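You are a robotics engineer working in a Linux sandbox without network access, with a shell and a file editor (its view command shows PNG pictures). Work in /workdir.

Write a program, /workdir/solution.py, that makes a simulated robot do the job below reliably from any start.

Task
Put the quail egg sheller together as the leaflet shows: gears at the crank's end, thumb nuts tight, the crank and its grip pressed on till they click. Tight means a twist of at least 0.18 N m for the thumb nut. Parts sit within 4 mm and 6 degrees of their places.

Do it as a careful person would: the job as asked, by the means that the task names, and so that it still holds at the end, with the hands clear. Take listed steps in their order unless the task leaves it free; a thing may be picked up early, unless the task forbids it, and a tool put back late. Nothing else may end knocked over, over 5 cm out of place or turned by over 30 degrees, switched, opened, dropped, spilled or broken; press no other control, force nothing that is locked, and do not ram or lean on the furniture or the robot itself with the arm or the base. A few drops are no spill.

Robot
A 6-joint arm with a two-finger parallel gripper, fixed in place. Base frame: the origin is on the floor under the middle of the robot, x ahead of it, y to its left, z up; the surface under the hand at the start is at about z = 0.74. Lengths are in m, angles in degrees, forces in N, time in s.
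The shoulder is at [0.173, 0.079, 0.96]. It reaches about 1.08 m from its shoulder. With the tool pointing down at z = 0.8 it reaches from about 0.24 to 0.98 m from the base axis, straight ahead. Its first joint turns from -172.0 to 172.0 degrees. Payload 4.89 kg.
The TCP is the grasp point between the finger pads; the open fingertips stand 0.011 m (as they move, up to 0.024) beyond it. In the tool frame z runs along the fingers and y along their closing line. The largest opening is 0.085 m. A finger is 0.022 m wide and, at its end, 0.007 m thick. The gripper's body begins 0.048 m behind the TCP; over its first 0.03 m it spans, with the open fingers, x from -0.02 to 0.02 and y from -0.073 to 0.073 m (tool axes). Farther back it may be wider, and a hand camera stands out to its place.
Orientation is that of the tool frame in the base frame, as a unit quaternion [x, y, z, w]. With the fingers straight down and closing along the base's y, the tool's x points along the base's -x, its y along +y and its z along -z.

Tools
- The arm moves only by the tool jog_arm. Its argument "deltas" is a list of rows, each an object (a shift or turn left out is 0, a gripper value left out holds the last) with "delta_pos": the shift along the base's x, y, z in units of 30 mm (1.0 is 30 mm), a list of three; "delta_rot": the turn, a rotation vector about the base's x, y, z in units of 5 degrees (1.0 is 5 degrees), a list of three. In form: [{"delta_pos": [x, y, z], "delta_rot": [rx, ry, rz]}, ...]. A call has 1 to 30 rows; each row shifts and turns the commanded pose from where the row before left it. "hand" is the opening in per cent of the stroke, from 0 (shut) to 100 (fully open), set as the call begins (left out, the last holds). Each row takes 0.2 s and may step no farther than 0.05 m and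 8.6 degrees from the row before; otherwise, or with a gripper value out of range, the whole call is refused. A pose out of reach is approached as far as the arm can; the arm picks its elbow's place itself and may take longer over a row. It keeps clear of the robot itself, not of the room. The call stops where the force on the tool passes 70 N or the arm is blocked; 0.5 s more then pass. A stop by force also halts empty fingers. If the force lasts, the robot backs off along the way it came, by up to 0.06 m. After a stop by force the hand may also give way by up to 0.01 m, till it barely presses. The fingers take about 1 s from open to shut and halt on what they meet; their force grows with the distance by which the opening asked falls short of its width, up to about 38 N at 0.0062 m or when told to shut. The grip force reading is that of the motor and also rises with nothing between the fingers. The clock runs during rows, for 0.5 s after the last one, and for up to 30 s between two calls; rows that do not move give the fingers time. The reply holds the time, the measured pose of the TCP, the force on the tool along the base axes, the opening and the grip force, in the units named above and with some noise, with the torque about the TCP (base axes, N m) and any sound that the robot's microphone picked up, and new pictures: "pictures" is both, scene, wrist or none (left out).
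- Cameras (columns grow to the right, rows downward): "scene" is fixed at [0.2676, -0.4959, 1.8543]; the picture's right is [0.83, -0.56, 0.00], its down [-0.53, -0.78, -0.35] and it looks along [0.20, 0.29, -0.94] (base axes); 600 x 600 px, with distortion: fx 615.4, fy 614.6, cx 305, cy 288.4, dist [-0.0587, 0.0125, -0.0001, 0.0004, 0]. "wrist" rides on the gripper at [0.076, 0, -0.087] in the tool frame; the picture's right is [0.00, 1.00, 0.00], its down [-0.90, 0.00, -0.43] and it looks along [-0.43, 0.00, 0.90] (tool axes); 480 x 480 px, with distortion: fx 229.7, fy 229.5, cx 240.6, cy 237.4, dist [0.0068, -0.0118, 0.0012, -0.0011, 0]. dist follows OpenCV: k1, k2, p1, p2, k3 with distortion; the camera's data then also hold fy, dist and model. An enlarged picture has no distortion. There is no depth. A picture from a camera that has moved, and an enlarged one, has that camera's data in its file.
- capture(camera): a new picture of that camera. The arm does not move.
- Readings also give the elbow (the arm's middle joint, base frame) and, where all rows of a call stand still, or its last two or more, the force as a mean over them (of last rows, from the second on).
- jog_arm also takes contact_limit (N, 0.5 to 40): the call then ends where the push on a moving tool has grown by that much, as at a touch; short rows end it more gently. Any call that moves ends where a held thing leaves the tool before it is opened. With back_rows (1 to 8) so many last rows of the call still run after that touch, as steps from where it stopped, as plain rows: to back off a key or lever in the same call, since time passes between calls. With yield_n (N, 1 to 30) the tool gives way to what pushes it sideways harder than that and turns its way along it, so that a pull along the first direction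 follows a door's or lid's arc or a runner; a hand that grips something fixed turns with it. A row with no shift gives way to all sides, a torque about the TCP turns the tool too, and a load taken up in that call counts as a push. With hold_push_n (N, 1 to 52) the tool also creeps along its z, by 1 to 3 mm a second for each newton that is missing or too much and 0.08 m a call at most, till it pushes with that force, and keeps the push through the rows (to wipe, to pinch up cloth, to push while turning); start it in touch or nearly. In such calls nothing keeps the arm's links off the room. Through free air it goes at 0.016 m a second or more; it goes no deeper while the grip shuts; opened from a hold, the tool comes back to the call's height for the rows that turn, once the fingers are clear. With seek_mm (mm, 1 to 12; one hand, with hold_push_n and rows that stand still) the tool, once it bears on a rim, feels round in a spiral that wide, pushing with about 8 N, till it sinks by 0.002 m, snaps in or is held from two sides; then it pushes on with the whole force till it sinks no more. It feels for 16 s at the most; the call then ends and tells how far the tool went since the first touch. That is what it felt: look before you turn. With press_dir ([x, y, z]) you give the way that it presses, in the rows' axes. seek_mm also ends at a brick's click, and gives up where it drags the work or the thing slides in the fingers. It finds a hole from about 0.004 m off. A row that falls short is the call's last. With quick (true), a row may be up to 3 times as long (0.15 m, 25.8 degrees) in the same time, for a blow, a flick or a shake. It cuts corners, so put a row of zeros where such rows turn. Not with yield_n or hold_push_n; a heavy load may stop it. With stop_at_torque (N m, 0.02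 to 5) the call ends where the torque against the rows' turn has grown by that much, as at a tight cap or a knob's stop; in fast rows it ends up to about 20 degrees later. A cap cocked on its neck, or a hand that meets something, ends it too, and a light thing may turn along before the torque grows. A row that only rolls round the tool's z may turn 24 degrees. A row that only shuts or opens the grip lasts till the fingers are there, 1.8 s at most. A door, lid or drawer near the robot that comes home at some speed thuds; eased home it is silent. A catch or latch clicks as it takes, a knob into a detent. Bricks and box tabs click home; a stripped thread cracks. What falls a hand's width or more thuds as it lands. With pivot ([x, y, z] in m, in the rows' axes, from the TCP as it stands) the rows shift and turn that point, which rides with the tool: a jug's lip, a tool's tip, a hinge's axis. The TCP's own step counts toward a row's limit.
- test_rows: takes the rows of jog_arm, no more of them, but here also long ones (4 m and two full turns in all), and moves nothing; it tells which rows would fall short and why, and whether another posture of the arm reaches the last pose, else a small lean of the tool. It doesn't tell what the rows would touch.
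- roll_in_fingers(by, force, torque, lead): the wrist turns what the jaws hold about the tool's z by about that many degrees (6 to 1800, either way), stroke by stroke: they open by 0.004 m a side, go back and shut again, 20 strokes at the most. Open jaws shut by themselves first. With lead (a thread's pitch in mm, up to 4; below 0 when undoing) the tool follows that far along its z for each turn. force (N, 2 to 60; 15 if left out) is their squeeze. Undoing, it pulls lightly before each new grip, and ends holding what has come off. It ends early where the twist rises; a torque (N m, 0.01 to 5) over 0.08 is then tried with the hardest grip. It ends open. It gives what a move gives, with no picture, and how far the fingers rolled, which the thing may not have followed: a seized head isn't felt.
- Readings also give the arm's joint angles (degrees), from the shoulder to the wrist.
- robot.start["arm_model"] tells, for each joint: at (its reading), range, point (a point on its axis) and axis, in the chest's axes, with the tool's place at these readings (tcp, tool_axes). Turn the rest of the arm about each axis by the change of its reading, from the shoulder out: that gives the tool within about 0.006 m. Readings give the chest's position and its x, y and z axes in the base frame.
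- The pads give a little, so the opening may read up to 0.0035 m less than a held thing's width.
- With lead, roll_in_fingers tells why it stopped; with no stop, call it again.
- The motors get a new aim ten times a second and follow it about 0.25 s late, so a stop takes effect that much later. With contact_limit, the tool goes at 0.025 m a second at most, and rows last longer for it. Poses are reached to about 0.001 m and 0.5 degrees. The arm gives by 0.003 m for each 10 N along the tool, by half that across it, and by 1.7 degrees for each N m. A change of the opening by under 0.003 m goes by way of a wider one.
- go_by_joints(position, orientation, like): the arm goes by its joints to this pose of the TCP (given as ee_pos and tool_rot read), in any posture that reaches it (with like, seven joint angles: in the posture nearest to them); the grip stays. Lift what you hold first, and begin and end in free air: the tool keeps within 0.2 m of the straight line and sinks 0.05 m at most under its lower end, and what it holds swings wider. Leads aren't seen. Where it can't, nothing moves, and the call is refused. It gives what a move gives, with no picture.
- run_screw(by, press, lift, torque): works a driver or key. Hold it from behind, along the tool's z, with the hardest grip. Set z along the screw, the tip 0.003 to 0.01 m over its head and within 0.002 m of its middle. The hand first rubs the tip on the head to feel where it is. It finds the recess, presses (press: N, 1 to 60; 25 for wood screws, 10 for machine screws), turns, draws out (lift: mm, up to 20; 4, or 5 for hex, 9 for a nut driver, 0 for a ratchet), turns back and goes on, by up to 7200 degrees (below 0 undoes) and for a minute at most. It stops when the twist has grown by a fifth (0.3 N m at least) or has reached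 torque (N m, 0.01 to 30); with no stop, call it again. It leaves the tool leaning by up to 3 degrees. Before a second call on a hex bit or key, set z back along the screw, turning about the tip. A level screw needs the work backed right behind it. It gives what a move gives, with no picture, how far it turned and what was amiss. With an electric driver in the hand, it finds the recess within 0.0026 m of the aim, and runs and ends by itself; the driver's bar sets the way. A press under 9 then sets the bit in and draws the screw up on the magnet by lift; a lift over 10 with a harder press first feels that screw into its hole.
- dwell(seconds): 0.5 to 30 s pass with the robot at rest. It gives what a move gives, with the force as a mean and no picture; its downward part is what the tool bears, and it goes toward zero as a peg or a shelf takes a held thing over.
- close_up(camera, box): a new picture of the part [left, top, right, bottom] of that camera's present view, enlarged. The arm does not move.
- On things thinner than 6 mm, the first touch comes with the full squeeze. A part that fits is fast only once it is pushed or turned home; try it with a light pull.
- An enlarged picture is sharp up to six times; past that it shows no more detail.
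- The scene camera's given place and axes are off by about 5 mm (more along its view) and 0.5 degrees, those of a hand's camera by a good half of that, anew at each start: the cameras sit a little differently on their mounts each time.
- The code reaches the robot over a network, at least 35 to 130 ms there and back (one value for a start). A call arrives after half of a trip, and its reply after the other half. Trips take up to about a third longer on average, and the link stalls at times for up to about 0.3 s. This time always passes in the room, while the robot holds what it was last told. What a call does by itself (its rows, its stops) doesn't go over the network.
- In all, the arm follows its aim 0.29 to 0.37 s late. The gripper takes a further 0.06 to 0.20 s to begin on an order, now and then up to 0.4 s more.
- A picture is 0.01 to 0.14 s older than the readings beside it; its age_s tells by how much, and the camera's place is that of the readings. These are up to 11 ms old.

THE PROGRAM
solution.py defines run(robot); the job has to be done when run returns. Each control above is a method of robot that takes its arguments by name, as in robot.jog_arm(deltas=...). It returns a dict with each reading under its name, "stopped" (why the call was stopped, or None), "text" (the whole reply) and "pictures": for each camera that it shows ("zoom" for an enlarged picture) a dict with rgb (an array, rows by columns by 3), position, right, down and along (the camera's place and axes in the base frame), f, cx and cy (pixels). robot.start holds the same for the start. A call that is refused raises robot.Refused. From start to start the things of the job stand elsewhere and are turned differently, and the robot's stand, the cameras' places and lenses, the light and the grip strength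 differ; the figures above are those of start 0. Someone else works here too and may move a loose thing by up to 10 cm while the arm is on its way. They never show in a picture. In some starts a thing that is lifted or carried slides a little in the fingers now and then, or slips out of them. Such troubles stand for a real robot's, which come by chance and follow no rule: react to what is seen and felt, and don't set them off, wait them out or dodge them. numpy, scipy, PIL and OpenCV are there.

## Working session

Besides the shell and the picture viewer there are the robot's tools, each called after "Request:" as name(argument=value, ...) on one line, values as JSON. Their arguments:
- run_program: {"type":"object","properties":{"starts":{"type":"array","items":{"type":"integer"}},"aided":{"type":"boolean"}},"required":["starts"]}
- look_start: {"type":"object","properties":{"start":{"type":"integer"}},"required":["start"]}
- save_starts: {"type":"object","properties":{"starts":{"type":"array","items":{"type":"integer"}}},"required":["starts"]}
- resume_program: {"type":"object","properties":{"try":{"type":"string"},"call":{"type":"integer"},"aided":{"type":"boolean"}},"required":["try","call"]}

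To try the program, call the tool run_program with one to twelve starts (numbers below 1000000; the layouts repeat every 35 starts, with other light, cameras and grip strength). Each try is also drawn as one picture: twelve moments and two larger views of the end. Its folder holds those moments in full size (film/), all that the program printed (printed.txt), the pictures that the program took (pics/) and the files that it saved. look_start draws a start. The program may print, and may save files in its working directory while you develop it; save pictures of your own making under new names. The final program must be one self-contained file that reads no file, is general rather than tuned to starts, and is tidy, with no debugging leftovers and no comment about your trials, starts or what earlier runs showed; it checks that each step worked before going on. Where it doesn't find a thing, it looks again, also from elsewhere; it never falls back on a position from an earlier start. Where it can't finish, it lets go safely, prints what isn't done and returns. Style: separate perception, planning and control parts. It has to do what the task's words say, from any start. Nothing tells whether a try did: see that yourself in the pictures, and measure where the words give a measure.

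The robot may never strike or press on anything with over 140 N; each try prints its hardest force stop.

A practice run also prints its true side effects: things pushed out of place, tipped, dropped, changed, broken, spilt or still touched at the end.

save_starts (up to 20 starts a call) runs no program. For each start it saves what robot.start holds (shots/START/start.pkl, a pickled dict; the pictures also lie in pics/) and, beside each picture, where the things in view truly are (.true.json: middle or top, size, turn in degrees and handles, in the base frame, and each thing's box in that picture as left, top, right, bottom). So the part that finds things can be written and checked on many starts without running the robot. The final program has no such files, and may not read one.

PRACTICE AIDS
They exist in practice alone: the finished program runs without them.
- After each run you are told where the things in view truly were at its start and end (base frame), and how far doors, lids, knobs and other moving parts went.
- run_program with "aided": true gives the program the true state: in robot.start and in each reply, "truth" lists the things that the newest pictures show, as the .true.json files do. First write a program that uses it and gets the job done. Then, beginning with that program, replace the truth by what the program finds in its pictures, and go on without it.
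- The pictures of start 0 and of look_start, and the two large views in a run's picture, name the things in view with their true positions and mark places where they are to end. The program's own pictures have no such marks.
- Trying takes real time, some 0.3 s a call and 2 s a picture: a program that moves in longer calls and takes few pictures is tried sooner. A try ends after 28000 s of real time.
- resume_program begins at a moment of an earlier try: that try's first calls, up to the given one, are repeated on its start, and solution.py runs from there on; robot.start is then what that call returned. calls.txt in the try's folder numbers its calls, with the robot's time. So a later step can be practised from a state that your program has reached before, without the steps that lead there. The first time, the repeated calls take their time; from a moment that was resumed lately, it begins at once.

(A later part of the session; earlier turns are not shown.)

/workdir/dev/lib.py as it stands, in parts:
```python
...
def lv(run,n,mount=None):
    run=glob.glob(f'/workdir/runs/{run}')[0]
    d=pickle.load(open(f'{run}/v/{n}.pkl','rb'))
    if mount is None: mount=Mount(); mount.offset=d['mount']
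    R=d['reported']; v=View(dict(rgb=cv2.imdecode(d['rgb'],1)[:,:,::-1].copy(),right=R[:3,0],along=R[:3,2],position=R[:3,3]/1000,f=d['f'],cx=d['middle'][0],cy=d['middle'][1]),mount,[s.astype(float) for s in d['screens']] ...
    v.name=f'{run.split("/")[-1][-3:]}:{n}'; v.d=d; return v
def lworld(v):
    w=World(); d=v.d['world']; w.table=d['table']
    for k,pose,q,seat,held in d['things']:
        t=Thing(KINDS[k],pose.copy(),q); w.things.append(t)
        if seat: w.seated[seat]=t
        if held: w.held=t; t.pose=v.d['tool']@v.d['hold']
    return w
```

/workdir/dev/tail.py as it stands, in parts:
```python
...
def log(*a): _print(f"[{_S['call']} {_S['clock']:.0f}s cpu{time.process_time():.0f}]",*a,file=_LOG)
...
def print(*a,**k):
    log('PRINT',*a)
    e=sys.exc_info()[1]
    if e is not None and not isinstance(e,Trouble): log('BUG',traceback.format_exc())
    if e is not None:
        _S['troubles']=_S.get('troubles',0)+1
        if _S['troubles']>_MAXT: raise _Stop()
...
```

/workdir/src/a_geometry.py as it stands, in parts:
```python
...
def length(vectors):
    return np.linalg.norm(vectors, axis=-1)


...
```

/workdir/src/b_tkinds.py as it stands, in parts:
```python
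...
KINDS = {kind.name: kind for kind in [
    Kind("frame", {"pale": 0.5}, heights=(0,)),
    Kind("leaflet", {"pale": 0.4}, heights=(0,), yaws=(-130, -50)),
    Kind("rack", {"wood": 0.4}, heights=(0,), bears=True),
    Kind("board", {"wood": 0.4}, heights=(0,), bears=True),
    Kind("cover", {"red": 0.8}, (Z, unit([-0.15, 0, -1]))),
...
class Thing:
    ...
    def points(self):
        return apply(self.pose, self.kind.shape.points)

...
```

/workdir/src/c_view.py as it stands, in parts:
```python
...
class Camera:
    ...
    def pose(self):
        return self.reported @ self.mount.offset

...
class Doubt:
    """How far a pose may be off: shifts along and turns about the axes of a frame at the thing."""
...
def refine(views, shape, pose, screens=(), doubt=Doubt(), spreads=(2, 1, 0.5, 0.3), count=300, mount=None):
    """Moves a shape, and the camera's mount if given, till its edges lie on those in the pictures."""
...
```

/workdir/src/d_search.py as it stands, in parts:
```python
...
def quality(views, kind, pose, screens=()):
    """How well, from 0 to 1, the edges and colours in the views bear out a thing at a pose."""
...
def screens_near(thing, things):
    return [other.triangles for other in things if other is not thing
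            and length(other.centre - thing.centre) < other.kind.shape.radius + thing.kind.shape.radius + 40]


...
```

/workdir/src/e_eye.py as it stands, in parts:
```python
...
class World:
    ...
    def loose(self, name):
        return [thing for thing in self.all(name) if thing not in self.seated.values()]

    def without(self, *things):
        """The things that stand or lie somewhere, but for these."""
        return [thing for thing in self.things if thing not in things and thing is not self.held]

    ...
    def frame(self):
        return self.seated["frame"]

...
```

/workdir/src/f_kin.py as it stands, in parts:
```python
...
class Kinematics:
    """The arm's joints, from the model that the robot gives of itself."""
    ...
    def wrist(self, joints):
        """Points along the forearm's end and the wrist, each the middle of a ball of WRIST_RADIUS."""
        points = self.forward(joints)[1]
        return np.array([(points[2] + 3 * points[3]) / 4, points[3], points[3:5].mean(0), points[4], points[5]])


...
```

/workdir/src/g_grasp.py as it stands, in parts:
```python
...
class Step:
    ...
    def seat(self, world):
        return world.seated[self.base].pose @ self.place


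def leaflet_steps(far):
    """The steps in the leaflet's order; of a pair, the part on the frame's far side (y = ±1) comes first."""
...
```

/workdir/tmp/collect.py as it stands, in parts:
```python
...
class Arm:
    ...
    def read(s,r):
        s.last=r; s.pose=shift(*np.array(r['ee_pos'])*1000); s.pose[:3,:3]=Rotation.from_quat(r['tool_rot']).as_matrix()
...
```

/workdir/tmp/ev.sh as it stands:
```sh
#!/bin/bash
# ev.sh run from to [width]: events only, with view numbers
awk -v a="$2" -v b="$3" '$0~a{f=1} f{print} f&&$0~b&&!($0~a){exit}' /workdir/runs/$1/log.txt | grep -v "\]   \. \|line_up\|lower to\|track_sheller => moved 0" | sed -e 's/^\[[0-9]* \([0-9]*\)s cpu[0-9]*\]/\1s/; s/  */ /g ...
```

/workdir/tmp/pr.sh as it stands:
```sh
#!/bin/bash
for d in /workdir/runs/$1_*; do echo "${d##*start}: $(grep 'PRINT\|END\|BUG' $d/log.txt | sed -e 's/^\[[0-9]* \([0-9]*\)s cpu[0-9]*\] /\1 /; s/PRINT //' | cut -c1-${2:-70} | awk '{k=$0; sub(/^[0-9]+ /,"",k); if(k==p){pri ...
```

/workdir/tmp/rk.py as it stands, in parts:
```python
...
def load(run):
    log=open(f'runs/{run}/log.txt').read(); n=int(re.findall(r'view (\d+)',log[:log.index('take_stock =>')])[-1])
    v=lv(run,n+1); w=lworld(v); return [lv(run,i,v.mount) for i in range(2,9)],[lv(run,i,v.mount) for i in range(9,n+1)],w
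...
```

```bash
cd /workdir; cat src/c_view.py; cat src/b_shapes.py
```

```text
# ==================================================================================================
# Perception: pictures, and fitting shapes to their edges
# ==================================================================================================

class Mount:
    """How the hand camera truly sits against the pose that it reports."""

    def __init__(self):
        self.offset = np.eye(4)


class Camera:
    """A camera without distortion, and the screens (meshes) known to stand before it."""

    def __init__(self, reported, f, middle, size, mount, screens):
        self.reported, self.mount, self.screens = reported, mount, list(screens)
        self.f, self.middle, self.size = f, np.array(middle), np.array(size)

    @property
    def pose(self):
        return self.reported @ self.mount.offset

    def project(self, points):
        local = apply(inverse(self.pose), points)
        return local[..., :2] / np.maximum(local[..., 2:], 1.0) * self.f + self.middle

    def pixel_size(self, point):
        return max(apply(inverse(self.pose), point)[2], 20.0) / self.f

    def contains(self, pixels, margin=3):
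        return np.all((pixels > margin) & (pixels < self.size - 1 - margin), axis=-1)

    def behind(self, points, triangles, slack=0.6):
        """Which of the points lie behind any of the triangles."""
        eye = self.pose[:3, 3]
        hidden = np.zeros(len(points), bool)
        if not len(points):
            return hidden
        pixels, outlines = self.project(points), self.project(triangles)
        near = np.all((outlines.max(1) > pixels.min(0)) & (outlines.min(1) < pixels.max(0)), axis=1)
        if not near.any():
            return hidden
        spokes = np.moveaxis(triangles[near] - eye, 1, 0)
        walls = np.cross(spokes[[1, 2, 0]], spokes[[2, 0, 1]])
        volume = (spokes[0] * walls[0]).sum(1)
        facing = volume < -1e-3
        rays = points - eye
        rays = (rays * (1 - slack / length(rays))[:, None]).astype(np.float32)
        u, v, w = (walls[:, facing] / volume[facing, None]).astype(np.float32) @ rays.T
        return ((np.minimum(np.minimum(u, v), w) >= 0) & (u + v + w > 1)).any(0)

    def shows(self, points, screens=()):
        """Which of the points are in the picture with nothing known before them."""
        shown = self.contains(self.project(points))
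        for triangles in [*self.screens, *screens]:
            shown[shown] = ~self.behind(points[shown], triangles)
        return shown


class View(Camera):
    """One picture with its camera."""

    def __init__(self, picture, mount, screens):
        self.rgb = np.asarray(picture["rgb"], np.uint8)
        super().__init__(from_axes(picture["right"], picture["along"], 1000 * np.array(picture["position"])),
                         picture["f"], (picture["cx"], picture["cy"]), self.rgb.shape[1::-1], mount, screens)
        self.tones = np.sqrt(cv2.GaussianBlur(self.rgb.astype(np.float32), (0, 0), 0.8) + 12.0) * 22.0

    def unscreened(self):
        """A mask of the pixels that no screen covers."""
        mask = np.ones(self.rgb.shape[:2], np.uint8)
        for triangles in self.screens:
            for outline in np.clip(self.project(triangles), -9000, 9000).astype(np.int32):
                cv2.fillConvexPoly(mask, outline, 0)
        return cv2.erode(mask, np.ones((9, 9), np.uint8), borderValue=0).astype(np.float32)


def sample(image, pixels):
    """An image's values at an array of places (rows by columns by 2)."""
    pixels = np.asarray(pixels, np.float32)
    return cv2.remap(image, pixels[..., 0], pixels[..., 1], cv2.INTER_LINEAR,
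                     borderMode=cv2.BORDER_REPLICATE)


def likeness(rgb, colours):
    """How well, from 0 to 1, each pixel has each of these COLOURS."""
    red, green, blue = np.moveaxis(rgb, -1, 0).astype(np.float32, order="C") + 6
    measures = np.log(red / green), np.log(blue / green), np.maximum(np.maximum(red, green), blue) / 261
    inside = {colour: np.min([np.minimum(measure - low, high - measure)
                              for measure, (low, high) in zip(measures, COLOURS[colour])], axis=0)
              for colour in colours}
    return {colour: np.clip(0.5 + depth / 0.08, 0, 1) for colour, depth in inside.items()}


def outline(camera, shape, pose, screens, count):
    """About so many points on the edges that a shape shows to a camera, and their directions."""
    eye = apply(inverse(pose), camera.pose[:3, 3])
    facing = np.einsum("esk,ek->es", shape.edge_sides, eye - shape.edges[:, 0]) > 0
    edges = shape.edges[(facing[:, 0] != facing[:, 1]) | shape.sharp & facing.any(1) | shape.open]
    ends = np.cumsum(length(edges[:, 1] - edges[:, 0]))
    places = (np.arange(8 * count) + 0.5) / (8 * count) * ends[-1]
    which = np.searchsorted(ends, places)
    tangents = unit(edges[which, 1] - edges[which, 0])
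    points = edges[which, 1] - tangents * (ends[which] - places)[:, None]
    kept = np.flatnonzero(camera.contains(camera.project(apply(pose, points))))
    kept = thinned(kept, 1.5 * count)
    kept = kept[camera.shows(apply(pose, points[kept]), [apply(pose, shape.triangles), *screens])]
    return points[kept], tangents[kept]


class Trace:
    """Points on a shape's edges in a view, each with the picture's strongest edges beside it."""

    def __init__(self, view, pose, points, tangents, spread):
        self.view, self.points, self.tangents = view, points, tangents
        self.pixels = view.project(apply(pose, points))
        tangents = unit(view.project(apply(pose, points + 0.1 * tangents)) - self.pixels)
        self.normals = tangents[:, ::-1] * (1, -1)
        self.spread = np.clip(spread / view.pixel_size(apply(pose, points.mean(0))), 0.9, 25)
        reach = int(3 * self.spread) + 3
        steps = np.arange(-reach, reach + 1)
        line = self.pixels[:, None] + self.normals[:, None] * steps[:, None]
        before, on, after = (sample(view.tones, line + tangents[:, None] * side) for side in (-2, 0, 2))
        mean = (before + on + after) / 3
        across = length(mean[:, 2:] - mean[:, :-2]) / 2
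        along = length(after - before)[:, 2:-2] / 4
        left, peak, right = across[:, :-2], across[:, 1:-1], across[:, 2:]
        is_peak = (peak > left) & (peak >= right) & (peak > 1.5 * along)
        offsets = steps[2:-2] + 0.5 * (right - left) / np.maximum(2 * peak - left - right, 1e-3)
        strengths = np.where(is_peak, peak ** 2 / (peak ** 2 + 5.0 ** 2), 0.0)
        best = np.argsort(-strengths, axis=1)[:, :5]
        self.offsets = np.take_along_axis(np.where(is_peak, offsets, 0.0), best, 1)
        self.strengths = np.take_along_axis(strengths, best, 1)

    def match(self, pose):
        """For each point, how many pixels off the picture's edge lies, and how sure that match is."""
        moved = ((self.view.project(apply(pose, self.points)) - self.pixels) * self.normals).sum(1)
        gaps = self.offsets - moved[:, None]
        weights = self.strengths * np.exp(-0.5 * (gaps / self.spread) ** 2)
        return (weights ** 2 * gaps).sum(1) / ((weights ** 2).sum(1) + 1e-9), weights.max(1)

    def slopes(self, pose, centre):
        """How far each point's picture moves across its edge with the pose, and with the mount."""
        camera = self.view.pose
        world = apply(pose, self.points)
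        local = apply(inverse(camera), world)
        outward = (self.normals * local[:, :2]).sum(1) / local[:, 2]
        by_local = np.column_stack([self.normals, -outward]) * (self.view.f / local[:, 2:])
        by_world = by_local @ camera[:3, :3].T
        return np.column_stack([by_world, np.radians(np.cross(world - centre, by_world)),
                                -by_local, -np.radians(np.cross(local, by_local))])


def traces_of(views, shape, pose, screens, spread, count):
    outlines = [(view, *outline(view, shape, pose, screens, count)) for view in views]
    return [Trace(view, pose, points, tangents, spread) for view, points, tangents in outlines
            if len(points) > 8]


@dataclass
class Doubt:
    """How far a pose may be off: shifts along and turns about the axes of a frame at the thing."""
    shifts: tuple = (20, 20, 20)
    turns: tuple = (20, 20, 20)
    frame: np.ndarray = None


LEVEL = Doubt((20, 20, 0.1), (0.02, 0.02, 20))


def refine(views, shape, pose, screens=(), doubt=Doubt(), spreads=(2, 1, 0.5, 0.3), count=300, mount=None):
    """Moves a shape, and the camera's mount if given, till its edges lie on those in the pictures."""
    frame = shift(*apply(pose, shape.centre)) if doubt.frame is None else doubt.frame
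    axes = np.kron(np.eye(4), frame[:3, :3])
    leeway = np.r_[doubt.shifts, doubt.turns, np.repeat([4, 0.5] if mount else [1e-4, 1e-4], 3)]
    stiffness = axes @ np.diag(leeway ** -2.0) @ axes.T
    centre, travelled = frame[:3, 3], np.zeros(12)
    for spread in spreads:
        traces = traces_of(views, shape, pose, screens, spread, count)
        for _ in range(12):
            normal, pull = stiffness.copy(), -stiffness @ travelled
            for trace in traces:
                gaps, weights = trace.match(pose)
                slopes = trace.slopes(pose, centre)
                weighted = slopes.T * weights * (100 / count / trace.spread ** 2)
                normal += weighted @ slopes
                pull += weighted @ gaps
            step = 1.3 * np.linalg.solve(normal, pull)
            pose = shift(*step[:3]) @ turn(step[3:6], centre) @ pose
            centre, travelled = centre + step[:3], travelled + step
            if mount:
                mount.offset = mount.offset @ shift(*step[6:9]) @ turn(step[9:])
            if np.abs(step).max() < 0.03 * spread:
                break
    return pose


def support(views, shape, pose, screens=(), spread=0.5, count=300):
    """The share of a shape's visible edges, lengthwise and crosswise, that the pictures bear out."""
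    traces = traces_of(views, shape, pose, screens, spread, count)
    if not traces:
        return 0.0
    weights = np.concatenate([trace.match(pose)[1] for trace in traces])
    tangents = np.concatenate([trace.tangents for trace in traces])
    lengthwise = np.abs(tangents[:, np.ptp(shape.corners, axis=0).argmax()]) > 0.7
    overall = weights.sum() / max(len(weights), count / 8)
    return np.sqrt(np.prod([(weights[way].sum() + 5 * overall) / (way.sum() + 5) for way in (lengthwise, ~lengthwise)]))


# ==================================================================================================
# The shapes of the things.  Each has z up as it sits in the sheller, and x towards the gears.
# ==================================================================================================

WALL_INSIDE, WALL_OUTSIDE, WALL_TOP, FLOOR = 84.2, 96.1, 95.0, 13.7
ROLLER_Y, ROLLER_Z, SPIRAL_Y, SPIRAL_Z, PANE_Y = 12.0, 48.0, 26.0, 74.1, 43.2
STUD, BUSH, RING, MOUTH = (90.5, 40.0), (106.0, -31.8), (-133.3, 0.0), (22.0, -6.0)
STUD_TOP, COVER_TOP, CRANK_ARM = 115.0, 100.0, 36.0
ROUGH_TABLE = 740.0
BOARD, SOCKET, CLIPS = 10.0, (98.0, 0.0), (-56.0, 64.0)


def frame_shape():
    def slot(y, axle, top):
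        side = [(5.3, top), (3.4, top - 4), (3.4, axle - 3)]
        return [(y + dy, z) for dy, z in side] + [(y - dy, z) for dy, z in side[::-1]]

    def wall(middle):
        return [(-50, FLOOR), (50, FLOOR), (50, WALL_TOP), *slot(SPIRAL_Y, SPIRAL_Z, WALL_TOP),
                *middle, (-50, WALL_TOP)]

    def roller_slots(top):
        return slot(ROLLER_Y, ROLLER_Z, top) + slot(-ROLLER_Y, ROLLER_Z, top)

    outlet = [(18.8, WALL_TOP), (18.8, 59), *roller_slots(59), (-31.1, 59), (-31.1, WALL_TOP)]
    bodies = [block(-166.7, 122.9, -61.7, 61.7, 5, FLOOR),
              along_x(prism(wall(roller_slots(WALL_TOP)), WALL_INSIDE, WALL_OUTSIDE)),
              along_x(prism(wall(outlet), -WALL_OUTSIDE, -WALL_INSIDE)),
              lathe([(28.9, FLOOR), (28.9, 20.3), (24.4, 20.3), (24.4, FLOOR)], RING),
              lathe([(8.8, FLOOR), (8.8, 30.1), (6.5, 30.1), (4.4, 27)], BUSH, 20)]
    for side in (1, -1):
        bodies.append(lathe([(3, WALL_TOP), (3, STUD_TOP - 1), (2, STUD_TOP), (0, STUD_TOP)],
                            side * np.array(STUD), 14))
        bodies.append(block(-70.2, 70.2, *sorted([side * 30.1, side * 33.9]), FLOOR, 18))
        for rib in (1, -1):
            a, b = sorted([side * PANE_Y + rib * 1.95, side * PANE_Y + rib * 6.8])
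            outline = [(a, FLOOR), (b, FLOOR), (b, 91.4), (b - 1.5, 94.9), (a + 1.5, 94.9), (a, 91.4)]
            bodies += [along_x(prism(outline, 78.2, WALL_INSIDE)),
                       along_x(prism(outline, -WALL_INSIDE, -78.2))]
    return Shape(*bodies)


def roller_shape(radius, gear):
    body = [(3, 81.6), (radius - 1.8, 81.6), (radius, 79.8)]
    profile = [(0, -100), (3, -100), *[(r, -x) for r, x in body], *body[::-1],
               (3, 98.3), (gear, 98.3), (gear, 105.3), (3, 105.3), (3, 108), (0, 108)]
    return Shape(along_x(lathe(profile, sides=24)))


def pan_shape():
    rings = [np.column_stack([rectangle(-82 + inset, 82 - inset, -29 + inset, 29 - inset, 6.5 - inset),
                              np.full(24, z)]) for inset, z in ((0, 1), (0, 15), (1.1, 17.6), (1.8, 2))]
    return Shape(skin(rings), block(-80.2, 80.2, -27.2, 27.2, 0, 2, 4.7))


def cover_shape():
    holes = [(20, MOUTH), (3.6, STUD), (3.6, -np.array(STUD)), (7.55, BUSH)]
    return Shape(block(-102, 122, -52, 52, 0, 5, 6.5), block(-51.5, -12.5, -3.7, 11.7, 5, 24.5, 2.5),
                 *[lathe([(radius, 5), (radius, 4.99)], at) for radius, at in holes])


def crank_shape():
    hub = [(0, 1.8), (4.2, 1.8), (5.85, 0), (10.8, 0), (10.8, 16), (5.85, 16), (4.2, 14.2), (0, 14.2)]
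    return Shape(lathe(hub), block(8.5, 43.8, -5.6, 5.6, 0.3, 8.5, 2),
                 lathe([(3, 8.5), (3, 24), (2, 25), (0, 25)], (CRANK_ARM, 0), 16))


def rack_shape():
    bodies = [block(-115, 124, -168, 142, 0, BOARD), block(-115, 124, 136, 142, BOARD, 31)]
    for x in (-93, 87):
        notches = [(y + dy, z) for y in (-29, -83, -133) for dy, z in ((4, 37), (4, 28), (-4, 28), (-4, 37))]
        bodies.append(along_x(prism([(-155, BOARD), (-11, BOARD), (-11, 37), *notches, (-155, 37)], x, x + 6)))
    for x, y, side in itertools.product(CLIPS, (87, 119), (-8, 2)):
        bodies.append(block(x - 8, x + 8, y + side, y + side + 6, BOARD, 24))
    return Shape(*bodies)


def board_shape():
    return Shape(block(-127, 127, -153, 150, 0, BOARD), block(-127, 127, 144, 150, BOARD, 31),
                 lathe([(12, BOARD), (12, 30), (4.5, 30)], SOCKET, 20))


def leaflet_shape():
    panels = [block(x, x + 100, y, y + 87, 1, 1.01)
              for x, y in itertools.product(range(-200, 200, 100), range(13, 270, 87))]
    return Shape(*[apply(turn(X * 60), body) for body in (block(-212, 212, 0, 305, 0, 1), *panels)])


SHAPES = {
    "leaflet": leaflet_shape(),
    "rack": rack_shape(),
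    "board": board_shape(),
    "frame": frame_shape(),
    "catcher": Shape(lathe([(0, 0), (22, 0), (23.4, 2), (23.4, 8.2), (27.5, 38.2), (24.1, 38.2),
                            (20.6, 4), (0, 4)], sides=40)),
    "pan": pan_shape(),
    "roller": roller_shape(11, 11.6),
    "spiral": roller_shape(9, 17.2),
    "pane": Shape(block(-82.9, 82.9, -1.4, 1.4, 0.2, 80)),
    "cover": cover_shape(),
    "nut": Shape(lathe([(0, 1), (3, 1), (4.1, 0), (7.75, 0), (7.75, 5.1), (13.7, 5.1), (13.7, 17),
                        (4.1, 17), (3, 16), (0, 16)])),
    "shaft": Shape(lathe([(0, 0), (3, 0), (4, 1), (4, 20), (7.05, 24.4), (7.05, 41.4), (4, 46.4),
                          (4, 72), (7.05, 75.9), (7.05, 108), (4, 108), (4, 119), (3, 120), (0, 120)],
                         sides=24)),
    "hopper": Shape(lathe([(16.2, 0), (18, 0), (19.4, 2), (19.4, 7.3), (27, 7.3), (27, 41.8),
                           (23.4, 41.8), (23.4, 20), (16.2, 7.3), (16.2, 0)], sides=40)),
    "crank": crank_shape(),
    "stopper": Shape(lathe([(0, 0), (20, 0), (22.5, 3), (22.5, 7.5), (26.85, 7.5), (26.85, 10),
                            (7.85, 10), (7.85, 24.5), (5.6, 26.3), (0, 26.3)], sides=40)),
    "grip": Shape(lathe([(0, 1.5), (3.1, 1.5), (4.5, 0), (8.95, 0), (8.95, 24), (5.6, 27), (0, 27)])),
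}

# Each colour as its ranges of log(red / green), log(blue / green) and brightness.
COLOURS = {
    "red": ((0.5, 9), (-0.36, 0.3), (0.15, 9)),
    "pink": ((0.24, 9), (-0.2, 0.3), (0.15, 9)),
    "orange": ((0.28, 0.75), (-9, -0.42), (0.15, 9)),
    "wood": ((0.07, 0.38), (-0.6, -0.13), (0.2, 9)),
    "blue": ((-9, -0.22), (0.1, 9), (0.1, 9)),
    "teal": ((-0.36, -0.05), (-0.15, 0.12), (0.15, 9)),
    "dark": ((-0.17, 0.17), (-0.2, 0.22), (-9, 0.42)),
    "pale": ((-0.1, 0.17), (-0.24, 0.16), (0.3, 9)),
    "grey": ((-0.17, 0.2), (-0.25, 0.24), (-9, 9)),
    "ground": ((-0.14, 0.36), (-0.56, 0.2), (-9, 9)),
}

FULL_GAP = 85.0
CAMERA_IN_TOOL = from_axes(Y, [-0.4304, 0, 0.9026], [76.3, 0, -87.0])


def fingertip(gap):
    """How far the fingertips stand beyond the tool point at an opening."""
    return np.sqrt(57.15 ** 2 - (gap / 2 - 5.5) ** 2) - 32.8


def hand_pieces(gap):
    """The hand's +y half as convex pieces: an outline in the tool's y and z, and a span in its x."""
    y, z = gap / 2, fingertip(gap)
    knuckle_y, knuckle_z = 64 + 0.08 * gap, -66 - 0.28 * gap
    return [
        (rectangle(y, y + 7, z - 38, z), -11, 11),
        (rectangle(y + 7, y + 13.5, z - 38, z - 5), -8, 8),
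        ([(y + 1.5, z - 57), (y + 32, z - 57), (y + 32, z - 46), (y + 14, z - 37), (y + 1.5, z - 37)],
         -15, 15),
        ([(6, -77), (20, -80), (y + 14, z - 48), (y + 2, z - 43)], -19.5, 19.5),
        ([(knuckle_y - 16, knuckle_z - 8), (knuckle_y + 2, knuckle_z - 4), (y + 33, z - 48),
          (y + 18, z - 52)], -14, 14),
        ([(0, -100), (44, -100), (44, -78), (21, -48), (0, -48)], -16, 16),
        (rectangle(0, 39, -200, -83), -39, 39),
        (rectangle(0, 18, -125, -80), -53, 0),
        (rectangle(0, 14, -125, -79), 0, 99),
    ]


def hand_triangles(gap):
    """The fingers and the palm, which stand in the hand camera's view."""
    half = np.concatenate([along_x(prism(*piece)) for piece in hand_pieces(gap)[:6]])
    return np.concatenate([half, half * (-1, -1, 1)])
```

```bash
cd /workdir; tmp/pr.sh 017 60 | cut -c1-400; grep -n "slipped" -B3 -A60 runs/017_start33/log.txt | grep -v "\]   \. " | cut -c1-200 | tail -40; df -h /workdir | tail -1
```

```text
15:  | 74 STAGE catcher 1 | 149 catcher: the fingers met something on the way to the cat++++ | 520 OK catcher 6 | 841 STAGE second pane 0.45 | 1004 OK second pane 2 | 1023 cover: it has slipped out of the fingers | 1106 STAGE shaft 1 | 1229 OK shaft 1 | 1283 STAGE crank 1 | 1443 crank: it does not sit in its place++++ | 1730 SKIP crank | 2024 stopper: it does not go in | 2208 stopper: the sheller 
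19:  | 83 STAGE catcher 1 | 179 OK catcher 1 | 561 STAGE second pane 0.45 | 735 OK second pane 2 | 789 STAGE shaft 1 | 900 OK shaft 1 | 952 STAGE crank 1 | 1105 OK crank 2 | 1221 The sheller is put together. | 1221 END cpu 179 wall 2186 MB 301
22:  | 74 STAGE catcher 1 | 178 OK catcher 1 | 208 pan: it cannot be fitted as it lies in the fingers | 538 STAGE second pane 0.45 | 706 OK second pane 2 | 760 STAGE shaft 1 | 876 OK shaft 1 | 928 STAGE crank 1 | 1004 crank: it has slipped out of the fingers | 1130 OK crank 3 | 1189 grip: the grip has been moved | 1269 The sheller is put together. | 1269 END cpu 230 wall 2301 MB 319
24:  | 425 STAGE second pane 0.45 | 596 OK second pane 2 | 709 STAGE hopper 1 | 843 OK hopper 2 | 851 STAGE crank 1 | 987 OK crank 2 | 994 STAGE stopper 0.7 | 1175 OK stopper 3 | 1228 The sheller is put together. | 1228 END cpu 204 wall 2216 MB 304
26:  | 361 STAGE first pane 0.45 | 532 OK first pane 2 | 719 STAGE hopper 1 | 726 STAGING FAILED the hopper has been moved | 793 OK hopper 1 | 802 STAGE crank 0.85 | 937 OK crank 2 | 944 STAGE stopper 0.7 | 1088 OK stopper 2 | 1136 The sheller is put together. | 1136 END cpu 183 wall 2047 MB 306
28:  | 94 STAGE catcher 1 | 194 OK catcher 1 | 538 STAGE second pane 0.45 | 710 OK second pane 2 | 765 STAGE shaft 1 | 876 OK shaft 1 | 929 STAGE crank 1 | 1075 OK crank 2 | 1172 The sheller is put together. | 1172 END cpu 191 wall 2151 MB 294
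29:  | 272 second roller: the fingers met something on the way to t | 522 STAGE second pane 0.45 | 702 OK second pane 2 | 821 STAGE hopper 1 | 959 OK hopper 2 | 968 STAGE crank 1 | 1108 OK crank 2 | 1118 STAGE stopper 0.7 | 1267 OK stopper 2 | 1322 The sheller is put together. | 1322 END cpu 204 wall 2360 MB 297
30:  | 347 STAGE first pane 0.45 | 518 OK first pane 2 | 695 STAGE hopper 1 | 797 OK hopper 1 | 806 STAGE crank 1 | 943 OK crank 2 | 951 STAGE stopper 0.7 | 1102 OK stopper 2 | 1154 The sheller is put together. | 1154 END cpu 203 wall 2096 MB 299
31:  | 84 STAGE catcher 1 | 225 OK catcher 2 | 513 STAGE second pane 0.45 | 590 second pane: it has slipped out of the fingers | 730 OK second pane 3 | 787 STAGE shaft 1 | 894 OK shaft 1 | 947 STAGE crank 1 | 1080 OK crank 2 | 1173 The sheller is put together. | 1173 END cpu 198 wall 2157 MB 304
32:  | 368 STAGE first pane 0.45 | 382 STAGING FAILED it has slipped out of the fingers | 449 OK first pane 1 | 620 STAGE hopper 1 | 718 OK hopper 1 | 726 STAGE crank 1 | 861 OK crank 2 | 869 STAGE stopper 0.7 | 1005 OK stopper 2 | 1052 The sheller is put together. | 1052 END cpu 174 wall 1954 MB 294
33:  | 80 STAGE catcher 1 | 227 OK catcher 2 | 485 STAGE first pane 0.45 | 657 OK first pane 2 | 705 second pane: it has slipped out of the fingers | 873 second pane: the pane is not to be found++++ | 1568 SKIP second pane | 1626 STAGE shaft 1 | 1738 OK shaft 1 | 1762 hopper: it has slipped out of the fingers | 1854 STAGE crank 0.85 | 2011 OK crank 2 | 2108 The sheller is put together. | 2108 END 
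8:  | 72 STAGE catcher 1 | 174 OK catcher 1 | 316 second roller: it has slipped out of the fingers | 510 STAGE second pane 0.45 | 674 OK second pane 2 | 734 STAGE shaft 1 | 841 OK shaft 1 | 895 STAGE crank 1 | 1029 OK crank 2 | 1128 The sheller is put together. | 1128 END cpu 193 wall 2075 MB 316
478-[376 763s cpu133] take => view 133
480-[378 765s cpu133] take => view 134
482-[380 767s cpu133] take => view 135
483-[380 767s cpu134] track_sheller => moved 0.3 frame q0.58 c[ 617.6 -163.6  800.7] yaw -91.0 up[-0.   0.  57.3] true-est [ 0.4  0.6 -3.7] tilt 0 yaw -91.0
484-[380 767s cpu139] take_stock => frame 0.58 [ 618 -164  801]; leaflet 0.57 [ 822 -186  873]; rack 0.54 [550 164 759]; board 0.66 [ 548 -475  756]; cover 0.79 [ 635 -475  763]; pane 0.72 [ 660 -186 
486-[382 776s cpu139] take => view 136
488-[384 779s cpu139] take => view 137
--
1297:[1059 1762s cpu328] PRINT hopper: it has slipped out of the fingers
1299-[1061 1765s cpu328] take => view 479
1301-[1063 1767s cpu328] take => view 480
1303-[1065 1770s cpu328] take => view 481
1304-[1065 1770s cpu329] track_sheller => moved 1.8 frame q0.62 c[ 617.  -163.4  800.5] yaw -91.3 up[-0.   0.1 57.3] true-est [ 1.   0.4 -3.5] tilt 0 yaw -91.0
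1306-[1067 1774s cpu330] take => view 482
1308-[1069 1776s cpu330] take => view 483
1310-[1071 1778s cpu330] take => view 484
1311-[1071 1778s cpu331] track_sheller => moved 0.3 frame q0.63 c[ 617.  -163.2  800.5] yaw -91.3 up[-0.   0.1 57.3] true-est [ 1.   0.2 -3.5] tilt 0 yaw -91.0
1313-[1073 1782s cpu331] take => view 485
1315-[1075 1784s cpu331] take => view 486
1317-[1077 1786s cpu331] take => view 487
1318-[1077 1786s cpu342] examine 130 hopper q0.75 c[ 476.4 -224.5  760.7] yaw 165.8 up[-0.  -0.1 57.3] true-est [-0.4  0.5  0.3] tilt 0 yaw 22.0
1320-[1079 1798s cpu342] take => view 488
1322-[1081 1801s cpu342] take => view 489
1324-[1083 1803s cpu342] take => view 490
1325-[1083 1803s cpu345] study => True hopper q0.85 c[ 476.4 -224.6  761.2] yaw 12.0 up[ 0.   0.  57.3] true-est [-0.4  0.6 -0.2] tilt 0 yaw 22.0
1326-[1083 1803s cpu345] to_seat => width 54 gcost 0.0 [ 476.4 -224.6  782.4] lean[ 0. -0.] yaw -18 open 72 rise 0 cost 1.1 -> [ 610.1 -207.7  875.3] lean[-0.1 -0.2] yaw -61 open 66 rise 0 cost 1.7
1328-[1085 1810s cpu345] take => view 491
1334-[1091 1822s cpu346] take => view 492
1336-[1093 1824s cpu346] take => view 493
1337-[1093 1824s cpu347] track_sheller => moved 0.2 frame q0.50 c[ 616.9 -163.2  800.6] yaw -91.4 up[-0.   0.1 57.3] true-est [ 1.1  0.2 -3.6] tilt 0 yaw -91.0
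1339-[1095 1827s cpu347] take => view 494
1340-[1095 1827s cpu348] look_at_held => hopper q0.86 change [-0.1 -0.1 -0.5] r[-0.2 -0.1  0. ] true-est [-0.1  0.2 -0.5] tilt 0 yaw -21.0
1341-[1095 1827s cpu348] line_up => True seat change [-0.2 -0.1  0.6] r[-0.1 -0.1  0.1]
1342-[1095 1827s cpu348] lower to [ 610.5 -208.1  876.4] ((7.3,), -1.5, 2.5)
1345-[1097 1835s cpu348] lower => True hopper calls 2 off [ 1.1  0.  -0.2]
1349-[1101 1841s cpu349] take => view 495
1351-[1103 1843s cpu349] take => view 496
1353-[1105 1845s cpu349] take => view 497
1354-[1105 1845s cpu349] sits => True hopper q0.82 off [ 0.1  1.  -0.3] r[0.  0.1 0. ] true-est [ 0.   0.6 -0.4] tilt 0 yaw -22.0
1356-[1107 1849s cpu350] take => view 498
/dev/vda        252G  5.5G   76G   7% /
```

```bash
cd /workdir; tmp/ev.sh 017_start33 "PRINT second pane: it has slipped" "not to be found" 220 | head -30; ls runs/015_start3/v | wc -l; ls runs/016_start4/v | wc -l; tmp/ev.sh 016_start4 "== pan" "== first roller" 160
```

```text
v 705s PRINT second pane: it has slipped out of the fingers
v119 728s examine 130 pane q0.40 c[583.2 -187. 843.9] yaw 89.0 up[2.2 -1.1 57.2] true-est [-9.2 2. -49.9] tilt 0 yaw 89.0
v122 737s examine 20 pane q0.40 c[586.5 -183.5 831.] yaw 88.8 up[0. 0.5 57.3] true-est [-12.5 -1.5 -37.] tilt 0 yaw 89.0
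v122 737s study False pane q0.40 c[583.2 -187. 843.9] yaw 89.0 up[2.2 -1.1 57.2] true-est [-9.2 2. -49.9] tilt 0 yaw 89.0
v135 767s take_stock frame 0.58 [618 -164 801]; leaflet 0.57 [822 -186 873]; rack 0.54 [550 164 759]; board 0.66 [548 -475 756]; cover 0.79 [635 -475 763]; pane 0.72 [660 -186 794]; roller 0.70 [630 -191 788]; roller 0.6
v138 781s examine 20 pane q0.31 c[434.8 383.5 738.] yaw -179.9 up[0.2 57.3 0.1] true-est [139.2 -568.5 56.] tilt 0 yaw 89.0
v141 788s examine 130 pane q0.37 c[434.4 383.5 737.8] yaw -179.9 up[0.2 57.3 -0.1] true-est [139.6 -568.5 56.2] tilt 0 yaw 89.0
v144 796s examine 20 pane q0.28 c[434.1 383.7 737.1] yaw 180.0 up[-0.3 57.3 0.2] true-est [139.9 -568.7 56.9] tilt 0 yaw 89.0
v144 796s study False pane q0.37 c[434.4 383.5 737.8] yaw -179.9 up[0.2 57.3 -0.1] true-est [139.6 -568.5 56.2] tilt 0 yaw 89.0
v157 824s take_stock frame 0.59 [617 -164 801]; leaflet 0.57 [822 -186 873]; rack 0.54 [550 164 759]; board 0.66 [548 -475 756]; cover 0.79 [635 -475 763]; pane 0.72 [660 -186 794]; roller 0.70 [629 -191 788]; roller 0.6
v160 838s examine 20 pane q0.10 c[454.3 320. 794.6] yaw 177.2 up[-8.3 56.5 4.8] true-est [119.7 -505. -0.6] tilt 0 yaw 89.0
v163 845s examine 130 pane q0.22 c[434.8 383.9 741.9] yaw -179.8 up[-0. 57.3 -0.] true-est [139.2 -568.9 52.1] tilt 0 yaw 89.0
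v163 845s study False pane q0.33 c[455.1 325.8 804.3] yaw 178.4 up[-2.1 57.1 3.9] true-est [118.9 -510.8 -10.3] tilt 0 yaw 89.0
v176 873s take_stock frame 0.59 [618 -163 801]; leaflet 0.57 [822 -186 873]; rack 0.54 [550 164 759]; board 0.66 [548 -475 756]; cover 0.79 [635 -475 763]; pane 0.72 [660 -186 794]; roller 0.70 [630 -190 788]; roller 0.6
v176 873s PRINT second pane: the pane is not to be found
189
189
v 112s do ======== pan
v27 120s study True pan q0.65 c[641.6 194.5 758.5] yaw -89.0 up[-0. -0. 57.3] true-est [0.4 0.5 0.5] tilt 0 yaw -89.0
v27 120s to_seat width 2 gcost 3.2 [613.6 194. 782.9] lean[0. 0.] yaw 91 open 12 rise 0 cost 2.4 -> [591.8 -89. 786.5] lean[-0. -0.] yaw -91 open 14 rise 0 cost
v31 146s look_at_held pan q0.72 change [0.1 -0.3 -0.6] r[1.3 -0.2 -0.2] true-est [0.5 -0.8 -0.8] tilt 0 yaw 89.0
v31 161s lower True pan calls 3 off [-0.5 0.1 0.9]
v34 171s sits True pan q0.68 off [-0. -0.1 -0.7] r[0.1 -0. -0.3] true-est [0.1 -0. 1.6] tilt 0 yaw 89.0
v34 171s do ======== first roller
```

```bash
cd /workdir; cat > tmp/es.py <<'E'
exec(open('/workdir/dev/lib.py').read())
import re,collections
def seatq(views,w,step):
    kind=KINDS[step.kind]; seat=step.seat(w); t=Thing(kind,seat); sc=screens_near(t,w.without())
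    p=refine(views, kind.shape, seat, sc, Doubt((1.5, 1.5, 0.3), (0.2, 0.2, 3)), (1, 0.5, 0.3), 500)
    return quality(views,kind,p,sc)
R=collections.defaultdict(list);F=collections.defaultdict(list)
for d in sorted(glob.glob('/workdir/runs/01[56]_*')):
    run=d.split('/')[-1]; name=None; last=0
    for l in open(d+'/log.txt'):
        m=re.search(r'======== (.*)',l)
        if m: name=m[1]; done=False
        m=re.search(r'view (\d+)',l)
        if m: last=int(m[1])
        m=re.search(r'sits => True .* q([\d.]+) ',l)
        if m and name!='inspect': F[name].append(float(m[1]))
        if 'look_at_held' in l and not done:
            done=True
            vs=[lv(run,n) for n in (last-2,last-1)]; w=lworld(lv(run,last))
            step=next(s for s in leaflet_steps(1 if w.frame.pose[0,1]>0 else -1) if s.name==name)
            R[name].append(seatq(vs,w,step))
for k in R: print(f'{k:14s} empty max {max(R[k]):.2f} mean {np.mean(R[k]):.2f}   filled min {min(F[k]):.2f} mean {np.mean(F[k]):.2f}')
for a in (111,114,117,120):
    vs=[lv('017_start33',n) for n in range(a,a+3)]; w=lworld(vs[-1]); w.things=[t for t in w.things if t not in w.loose('pane')]
    print(a,seatq(vs,w,next(s for s in leaflet_steps(1 if w.frame.pose[0,1]>0 else -1) if s.name=='second pane')))
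E
time python tmp/es.py
```

```text
catcher        empty max 0.07 mean 0.06   filled min 0.83 mean 0.87
pan            empty max 0.45 mean 0.35   filled min 0.58 mean 0.65
first roller   empty max 0.11 mean 0.07   filled min 0.56 mean 0.68
second roller  empty max 0.19 mean 0.12   filled min 0.55 mean 0.63
spiral         empty max 0.13 mean 0.08   filled min 0.57 mean 0.63
first pane     empty max 0.20 mean 0.14   filled min 0.50 mean 0.62
second pane    empty max 0.23 mean 0.14   filled min 0.50 mean 0.63
cover          empty max 0.04 mean 0.02   filled min 0.68 mean 0.77
first nut      empty max 0.05 mean 0.02   filled min 0.73 mean 0.81
second nut     empty max 0.05 mean 0.04   filled min 0.75 mean 0.83
shaft          empty max 0.22 mean 0.12   filled min 0.71 mean 0.78
hopper         empty max 0.03 mean 0.02   filled min 0.86 mean 0.92
crank          empty max 0.23 mean 0.07   filled min 0.71 mean 0.81
stopper        empty max 0.17 mean 0.16   filled min 0.74 mean 0.80
grip           empty max 0.07 mean 0.04   filled min 0.81 mean 0.85
111 0.5097798758211982
114 0.4748989875835884
117 0.6779268661454609
120 0.5269809372108883
real	1m17.361s
user	1m10.403s
sys	0m0.673s
```

```bash
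cd /workdir; cat > tmp/wj.py <<'E'
exec(open('/workdir/dev/lib.py').read())
rows=[]
for d in sorted(glob.glob('/workdir/runs/01[67]_*')):
    s=int(d.split('start')[-1])
    f=f'/workdir/shots/{s}/start.pkl'
    if not os.path.exists(f): print('no',s); continue
    K=Kinematics(pickle.load(open(f,'rb')))
    for p in glob.glob(d+'/v/*.pkl'):
        D=pickle.load(open(p,'rb'))
        if D['joints'] is None: continue
        W=K.wrist(D['joints']); r=length(W[:,:2]); i=r.argmin()
        rows.append((r[i],W[i,2],length(W[:,:2]-K.points[0,:2]).min(),d[-11:],os.path.basename(p),D['joints'].round(),W[i].round()))
rows.sort(key=lambda r:r[0])
for r in rows[:14]: print(*[round(x) if isinstance(x,float) else x for x in r])
print()
for r in [r for r in rows if r[1]<1000][:14]: print(*[round(x) if isinstance(x,float) else x for x in r])
print(K.points)
print(K.wrist(np.array([-75,48,150,230,42,0.])))
E
time python tmp/wj.py; grep -h "robot's body\|itself" runs/01[5-7]*/log.txt | cut -c1-400 | head
```

```text
43 1183 45 016_start18 36.pkl [-37. -52. 150. 111.  74.  50.] [  29.   32. 1183.]
57 1185 15 016_start15 49.pkl [-45. -44. 150. 117.  73.  35.] [  55.   15. 1185.]
58 1186 14 017_start15 158.pkl [-46. -44. 150. 117.  73.  34.] [  56.   14. 1186.]
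59 1189 8 017_start33 49.pkl [ -9. -42. 149. 126.  83.  66.] [  58.    7. 1189.]
61 1226 10 017_start26 10.pkl [-43. -45. 142. 120.  74. -35.] [  60.   10. 1226.]
61 1227 38 016_start15 52.pkl [-55. -56. 140.  93.  71.  26.] [  31.   53. 1227.]
75 1171 19 /016_start5 36.pkl [-67. -62. 150.  93.  69.  28.] [  74.  -13. 1171.]
77 1194 17 016_start15 56.pkl [-23. -38. 148. 128.  89.  58.] [  77.    1. 1194.]
82 1247 25 017_start31 157.pkl [-54. -39. 138. 108.  76. -44.] [  80.  -15. 1247.]
84 1205 49 016_start18 26.pkl [-89. -31. 145. 109.  69.   4.] [  68.  -49. 1205.]
91 1189 30 017_start28 51.pkl [ -7. -34. 149. 134.  83.  68.] [  90.    3. 1189.]
92 1235 36 017_start31 10.pkl [-46. -36. 140. 127.  75. -30.] [  90.  -21. 1235.]
93 1263 33 016_start15 467.pkl [-20. -38. 134. 112.  84. -16.] [  93.   -5. 1263.]
93 1263 34 016_start15 539.pkl [-21. -38. 134. 112.  84. -17.] [  93.   -5. 1263.]

186 918 144 017_start30 123.pkl [-57.  39. 159. 236.  68. -25.] [ 145. -117.  918.]
201 883 178 017_start15 71.pkl [-78.  46. 153. 230.  41. 106.] [ 104. -173.  883.]
202 883 179 017_start15 94.pkl [-78.  46. 153. 229.  41. 105.] [ 104. -173.  883.]
203 884 179 017_start15 25.pkl [-78.  46. 153. 229.  41. -74.] [ 104. -174.  884.]
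203 893 156 017_start26 167.pkl [-46.  46. 156. 248.  86.  -4.] [ 172. -108.  893.]
204 883 181 017_start15 48.pkl [-78.  46. 152. 229.  41. -74.] [ 105. -175.  883.]
206 890 184 017_start15 117.pkl [-78.  44. 152. 224.  40. 106.] [ 104. -178.  890.]
217 905 196 017_start15 140.pkl [-79.  39. 152. 212.  39. -73.] [ 104. -191.  905.]
237 877 193 017_start22 25.pkl [-49.  47. 151. 238.  51. -34.] [ 191. -141.  877.]
263 917 229 017_start26 124.pkl [-64.  35. 147. 224.  71. -21.] [ 168. -202.  917.]
334 975 300 017_start28 33.pkl [-61.  44. 135. 228.  65. 159.] [ 212. -259.  975.]
360 995 339 017_start19 158.pkl [-76.  41. 127. 174.  30. 104.] [ 147. -328.  995.]
364 987 335 017_start32 164.pkl [-67.  42. 128. 212.  58. 154.] [ 198. -305.  987.]
384 977 335 017_start26 175.pkl [ -39.   44.  128.  220.  113. -151.] [ 324. -206.  977.]
[[  59.9   -0.1  960. ]
 [  44.7  137.1  960. ]
 [ 112.9   12.8 1381.5]
 [ 490.9   54.7 1286.6]
 [ 476.9  180.9 1286.6]
 [ 576.3  192.  1186.6]]
[[ 124.89 -215.6   964.75]
 [ 117.04 -186.35  871.55]
 [ 178.37 -169.91  871.55]
 [ 239.69 -153.46  871.55]
 [ 342.64 -250.36  867.84]]
[350 702s cpu118]   . jog_ 9 [ -29.9   47.6 -144.7] {'hand': 84.71} -> [ 446.3 -179.4  829.8] F [-0.2 -0.6  0.4] T [-0.01, 0.0, 0.01] gap 72.0 j-24.9 out of reach, approached as far as the arm can: row 5 (row 5: the arm would meet the robot's body; short by 0.003 m and 2.0 degrees)
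real	0m6.539s
user	0m4.983s
sys	0m0.784s
```

```bash
cd /workdir; grep -n "fingers met something" -B7 runs/017_start15/log.txt | cut -c1-260 | head -30;  grep -n "fingers met something" -B8 runs/017_start29/log.txt | cut -c1-260 | head -30
```

```text
68-[55 137s cpu74] to_seat => width 55 gcost 2.0 [ 474.9 -279.4  772.8] lean[-11.  -54.4] yaw 10 open 73 rise 0 cost 5.3 -> [ 612.1 -160.3  798.5] lean[-29.4  -5.8] yaw 101 open 67 rise 0 cost 2.6
69-[56 142s cpu74]   . jog_ 11 [ -61.6   10.  -155.8] {'hand': 85.88} -> [ 440.9 -273.   795.8] F [-0.8  0.5 -0.1] T [-0.01, 0.0, -0.01] gap 73.2 j-74.3 
70-[57 142s cpu74] take => view 25
71-[58 144s cpu74]   . jog_ 4 [ 14.4  -2.8 -10.1] {'contact_limit': 5} -> [ 455.4 -275.6  785.6] F [-0.5  0.  -0.8] T [0.03, -0.01, 0.04] gap 73.2 j-70.7 
72-[59 147s cpu74]   . jog_ 10 [ 19.4  -3.8 -13.4] {'contact_limit': 5} -> [ 455.4 -276.6  785.6] F [ 1.4  0.  -0.5] T [0.01, 0.0, -0.03] gap 73.2 j-71.5 
73-[60 148s cpu74]   . jog_ 3 [0 0 0]  -> [ 455.4 -276.6  785.6] F [ 0.1 -0.1  0. ] T [0.0, -0.02, -0.01] gap 73.2 j-71.5 
74-[61 149s cpu74]   . jog_ 3 [-24.2   4.7  17.1]  -> [ 432.  -270.8  802.7] F [ 0.  -0.3 -0.4] T [0.0, -0.01, 0.02] gap 73.2 j-77.6 
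75:[61 149s cpu74] PRINT catcher: the fingers met something on the way to the catcher
--
124-[103 201s cpu83] to_seat => width 55 gcost 2.0 [ 475.1 -279.4  772.9] lean[-10.9 -54.4] yaw 10 open 73 rise 0 cost 5.4 -> [ 612.  -160.3  798.4] lean[-29.4  -5.8] yaw 101 open 67 rise 0 cost 2.6
125-[104 206s cpu83]   . jog_ 11 [ -61.6    9.9 -155.8] {'hand': 85.88} -> [ 442.6 -272.8  796.1] F [-0.4  0.3  1. ] T [-0.01, -0.01, -0.01] gap 73.3 j-73.7 
126-[105 206s cpu83] take => view 48
127-[106 208s cpu83]   . jog_ 4 [ 14.2  -2.9 -10.1] {'contact_limit': 5} -> [ 456.6 -276.2  786.3] F [ 0.4 -0.4 -1. ] T [0.0, -0.01, -0.02] gap 73.3 j-70.2 
128-[107 210s cpu83]   . jog_ 10 [ 19.1  -3.7 -13.5] {'contact_limit': 5} -> [ 456.5 -276.3  785.9] F [-0.1  0.2 -0.5] T [0.0, -0.01, -0.02] gap 73.3 j-70.2 
129-[108 212s cpu83]   . jog_ 3 [0 0 0]  -> [ 456.5 -276.3  785.9] F [-0.3 -0.1 -0. ] T [-0.03, -0.01, 0.0] gap 73.3 j-70.2 
130-[109 213s cpu83]   . jog_ 3 [-24.2   5.   17. ]  -> [ 433.4 -271.3  803.6] F [-0.7 -0.6  0.6] T [0.01, -0.01, 0.0] gap 73.3 j-76.8 
131:[109 213s cpu83] PRINT catcher: the fingers met something on the way to the catcher
--
181-[152 272s cpu91]   . jog_ 30 [ -61.6   10.3 -139.3] {'hand': 85.88} -> [ 441.5 -271.6  813.3] F [0.2 0.4 0.3] T [0.04, 0.0, 0.02] gap 73.2 j105.8 
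182-[153 273s cpu91]   . jog_ 2 [ -0.   -0.1 -16.8] {'hand': 85.88} -> [ 441.5 -271.7  796.9] F [-0.4  0.  -0.2] T [0.01, -0.02, 0.0] gap 73.2 j105.8 
183-[154 273s cpu91] take => view 71
184-[155 275s cpu91]   . jog_ 4 [ 14.6  -3.  -10.1] {'contact_limit': 5} -> [ 455.5 -274.4  787.6] F [ 0.  -0.4 -0.9] T [0.02, 0.01, -0.02] gap 73.2 j109.4 
185-[156 277s cpu91]   . jog_ 10 [ 19.5  -4.3 -13.9] {'contact_limit': 5} -> [ 455.3 -274.5  787.7] F [ 0.7  0.3 -0.1] T [0.02, 0.01, -0.05] gap 73.2 j109.4 
186-[157 279s cpu91]   . jog_ 3 [0 0 0]  -> [ 455.4 -274.5  787.7] F [-0.2 -0.   0.3] T [-0.02, 0.03, -0.01] gap 73.2 j109.4 
187-[158 280s cpu91]   . jog_ 4 [-24.2   5.1  17. ]  -> [ 431.6 -270.2  804.6] F [-1.  -0.2 -1.1] T [-0.01, 0.0, 0.0] gap 73.2 j103.1 
188:[158 280s cpu91] PRINT catcher: the fingers met something on the way to the catcher
--
238-[201 344s cpu100]   . jog_ 30 [ -61.9    9.1 -139.2] {'hand': 85.88} -> [ 441.8 -273.1  812.2] F [ 0.7  0.6 -0.4] T [0.0, -0.02, -0.02] gap 73.4 j105.7 
239-[202 345s cpu100]   . jog_ 2 [ -0.1   0.1 -16.5] {'hand': 85.88} -> [ 440.5 -273.   795.6] F [ 0.3 -0.8 -1. ] T [0.0, 0.03, -0.03] gap 73.4 j105.4 
240-[203 345s cpu100] take => view 94
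162-[131 259s cpu64] take => view 47
163-[131 259s cpu66] study => True roller q0.76 c[433.1 171.1 770.6] yaw -90.0 up[-0.1 -7.7 56.8] true-est [-0.1 -0.1  0.4] tilt 0 yaw -90.0
164-[131 259s cpu68] to_seat => width 22 gcost 0.6 [430.4 171.1 791.1] lean[ 0.1 -7.3] yaw -90 open 40 rise 0 cost 1.6 -> [ 547.7 -140.2  803.7] lean[-38.5 -10.9] yaw 16 open 34 rise 3 cost 5.6
165-[132 267s cpu68]   . jog_ 17 [  -6.2  -57.1 -151.5] {'hand': 47.06} -> [423.8 171.2 832.7] F [-0.6  0.3  0. ] T [0.02, -0.02, 0.0] gap 40.3 j96.2 
166-[133 267s cpu68] take => view 48
167-[134 268s cpu68]   . jog_ 4 [  2.4   0.1 -17.8] {'contact_limit': 5} -> [427.3 170.7 813.7] F [0.3 0.8 0.1] T [0.0, -0.01, 0.0] gap 40.3 j96.0 
168-[135 271s cpu68]   . jog_ 10 [  3.1   0.2 -23.5] {'contact_limit': 5} -> [429.7 168.3 792.3] F [-0.1  0.1 -0.3] T [0.03, -0.01, -0.01] gap 40.3 j95.6 
169-[136 272s cpu68]   . jog_ 3 [-3.8 -0.1 29.8]  -> [426.4 172.  820.3] F [ 0.1 -0.1  0. ] T [-0.03, -0.01, 0.03] gap 40.3 j96.2 
170:[136 272s cpu68] PRINT second roller: the fingers met something on the way to the roller
```

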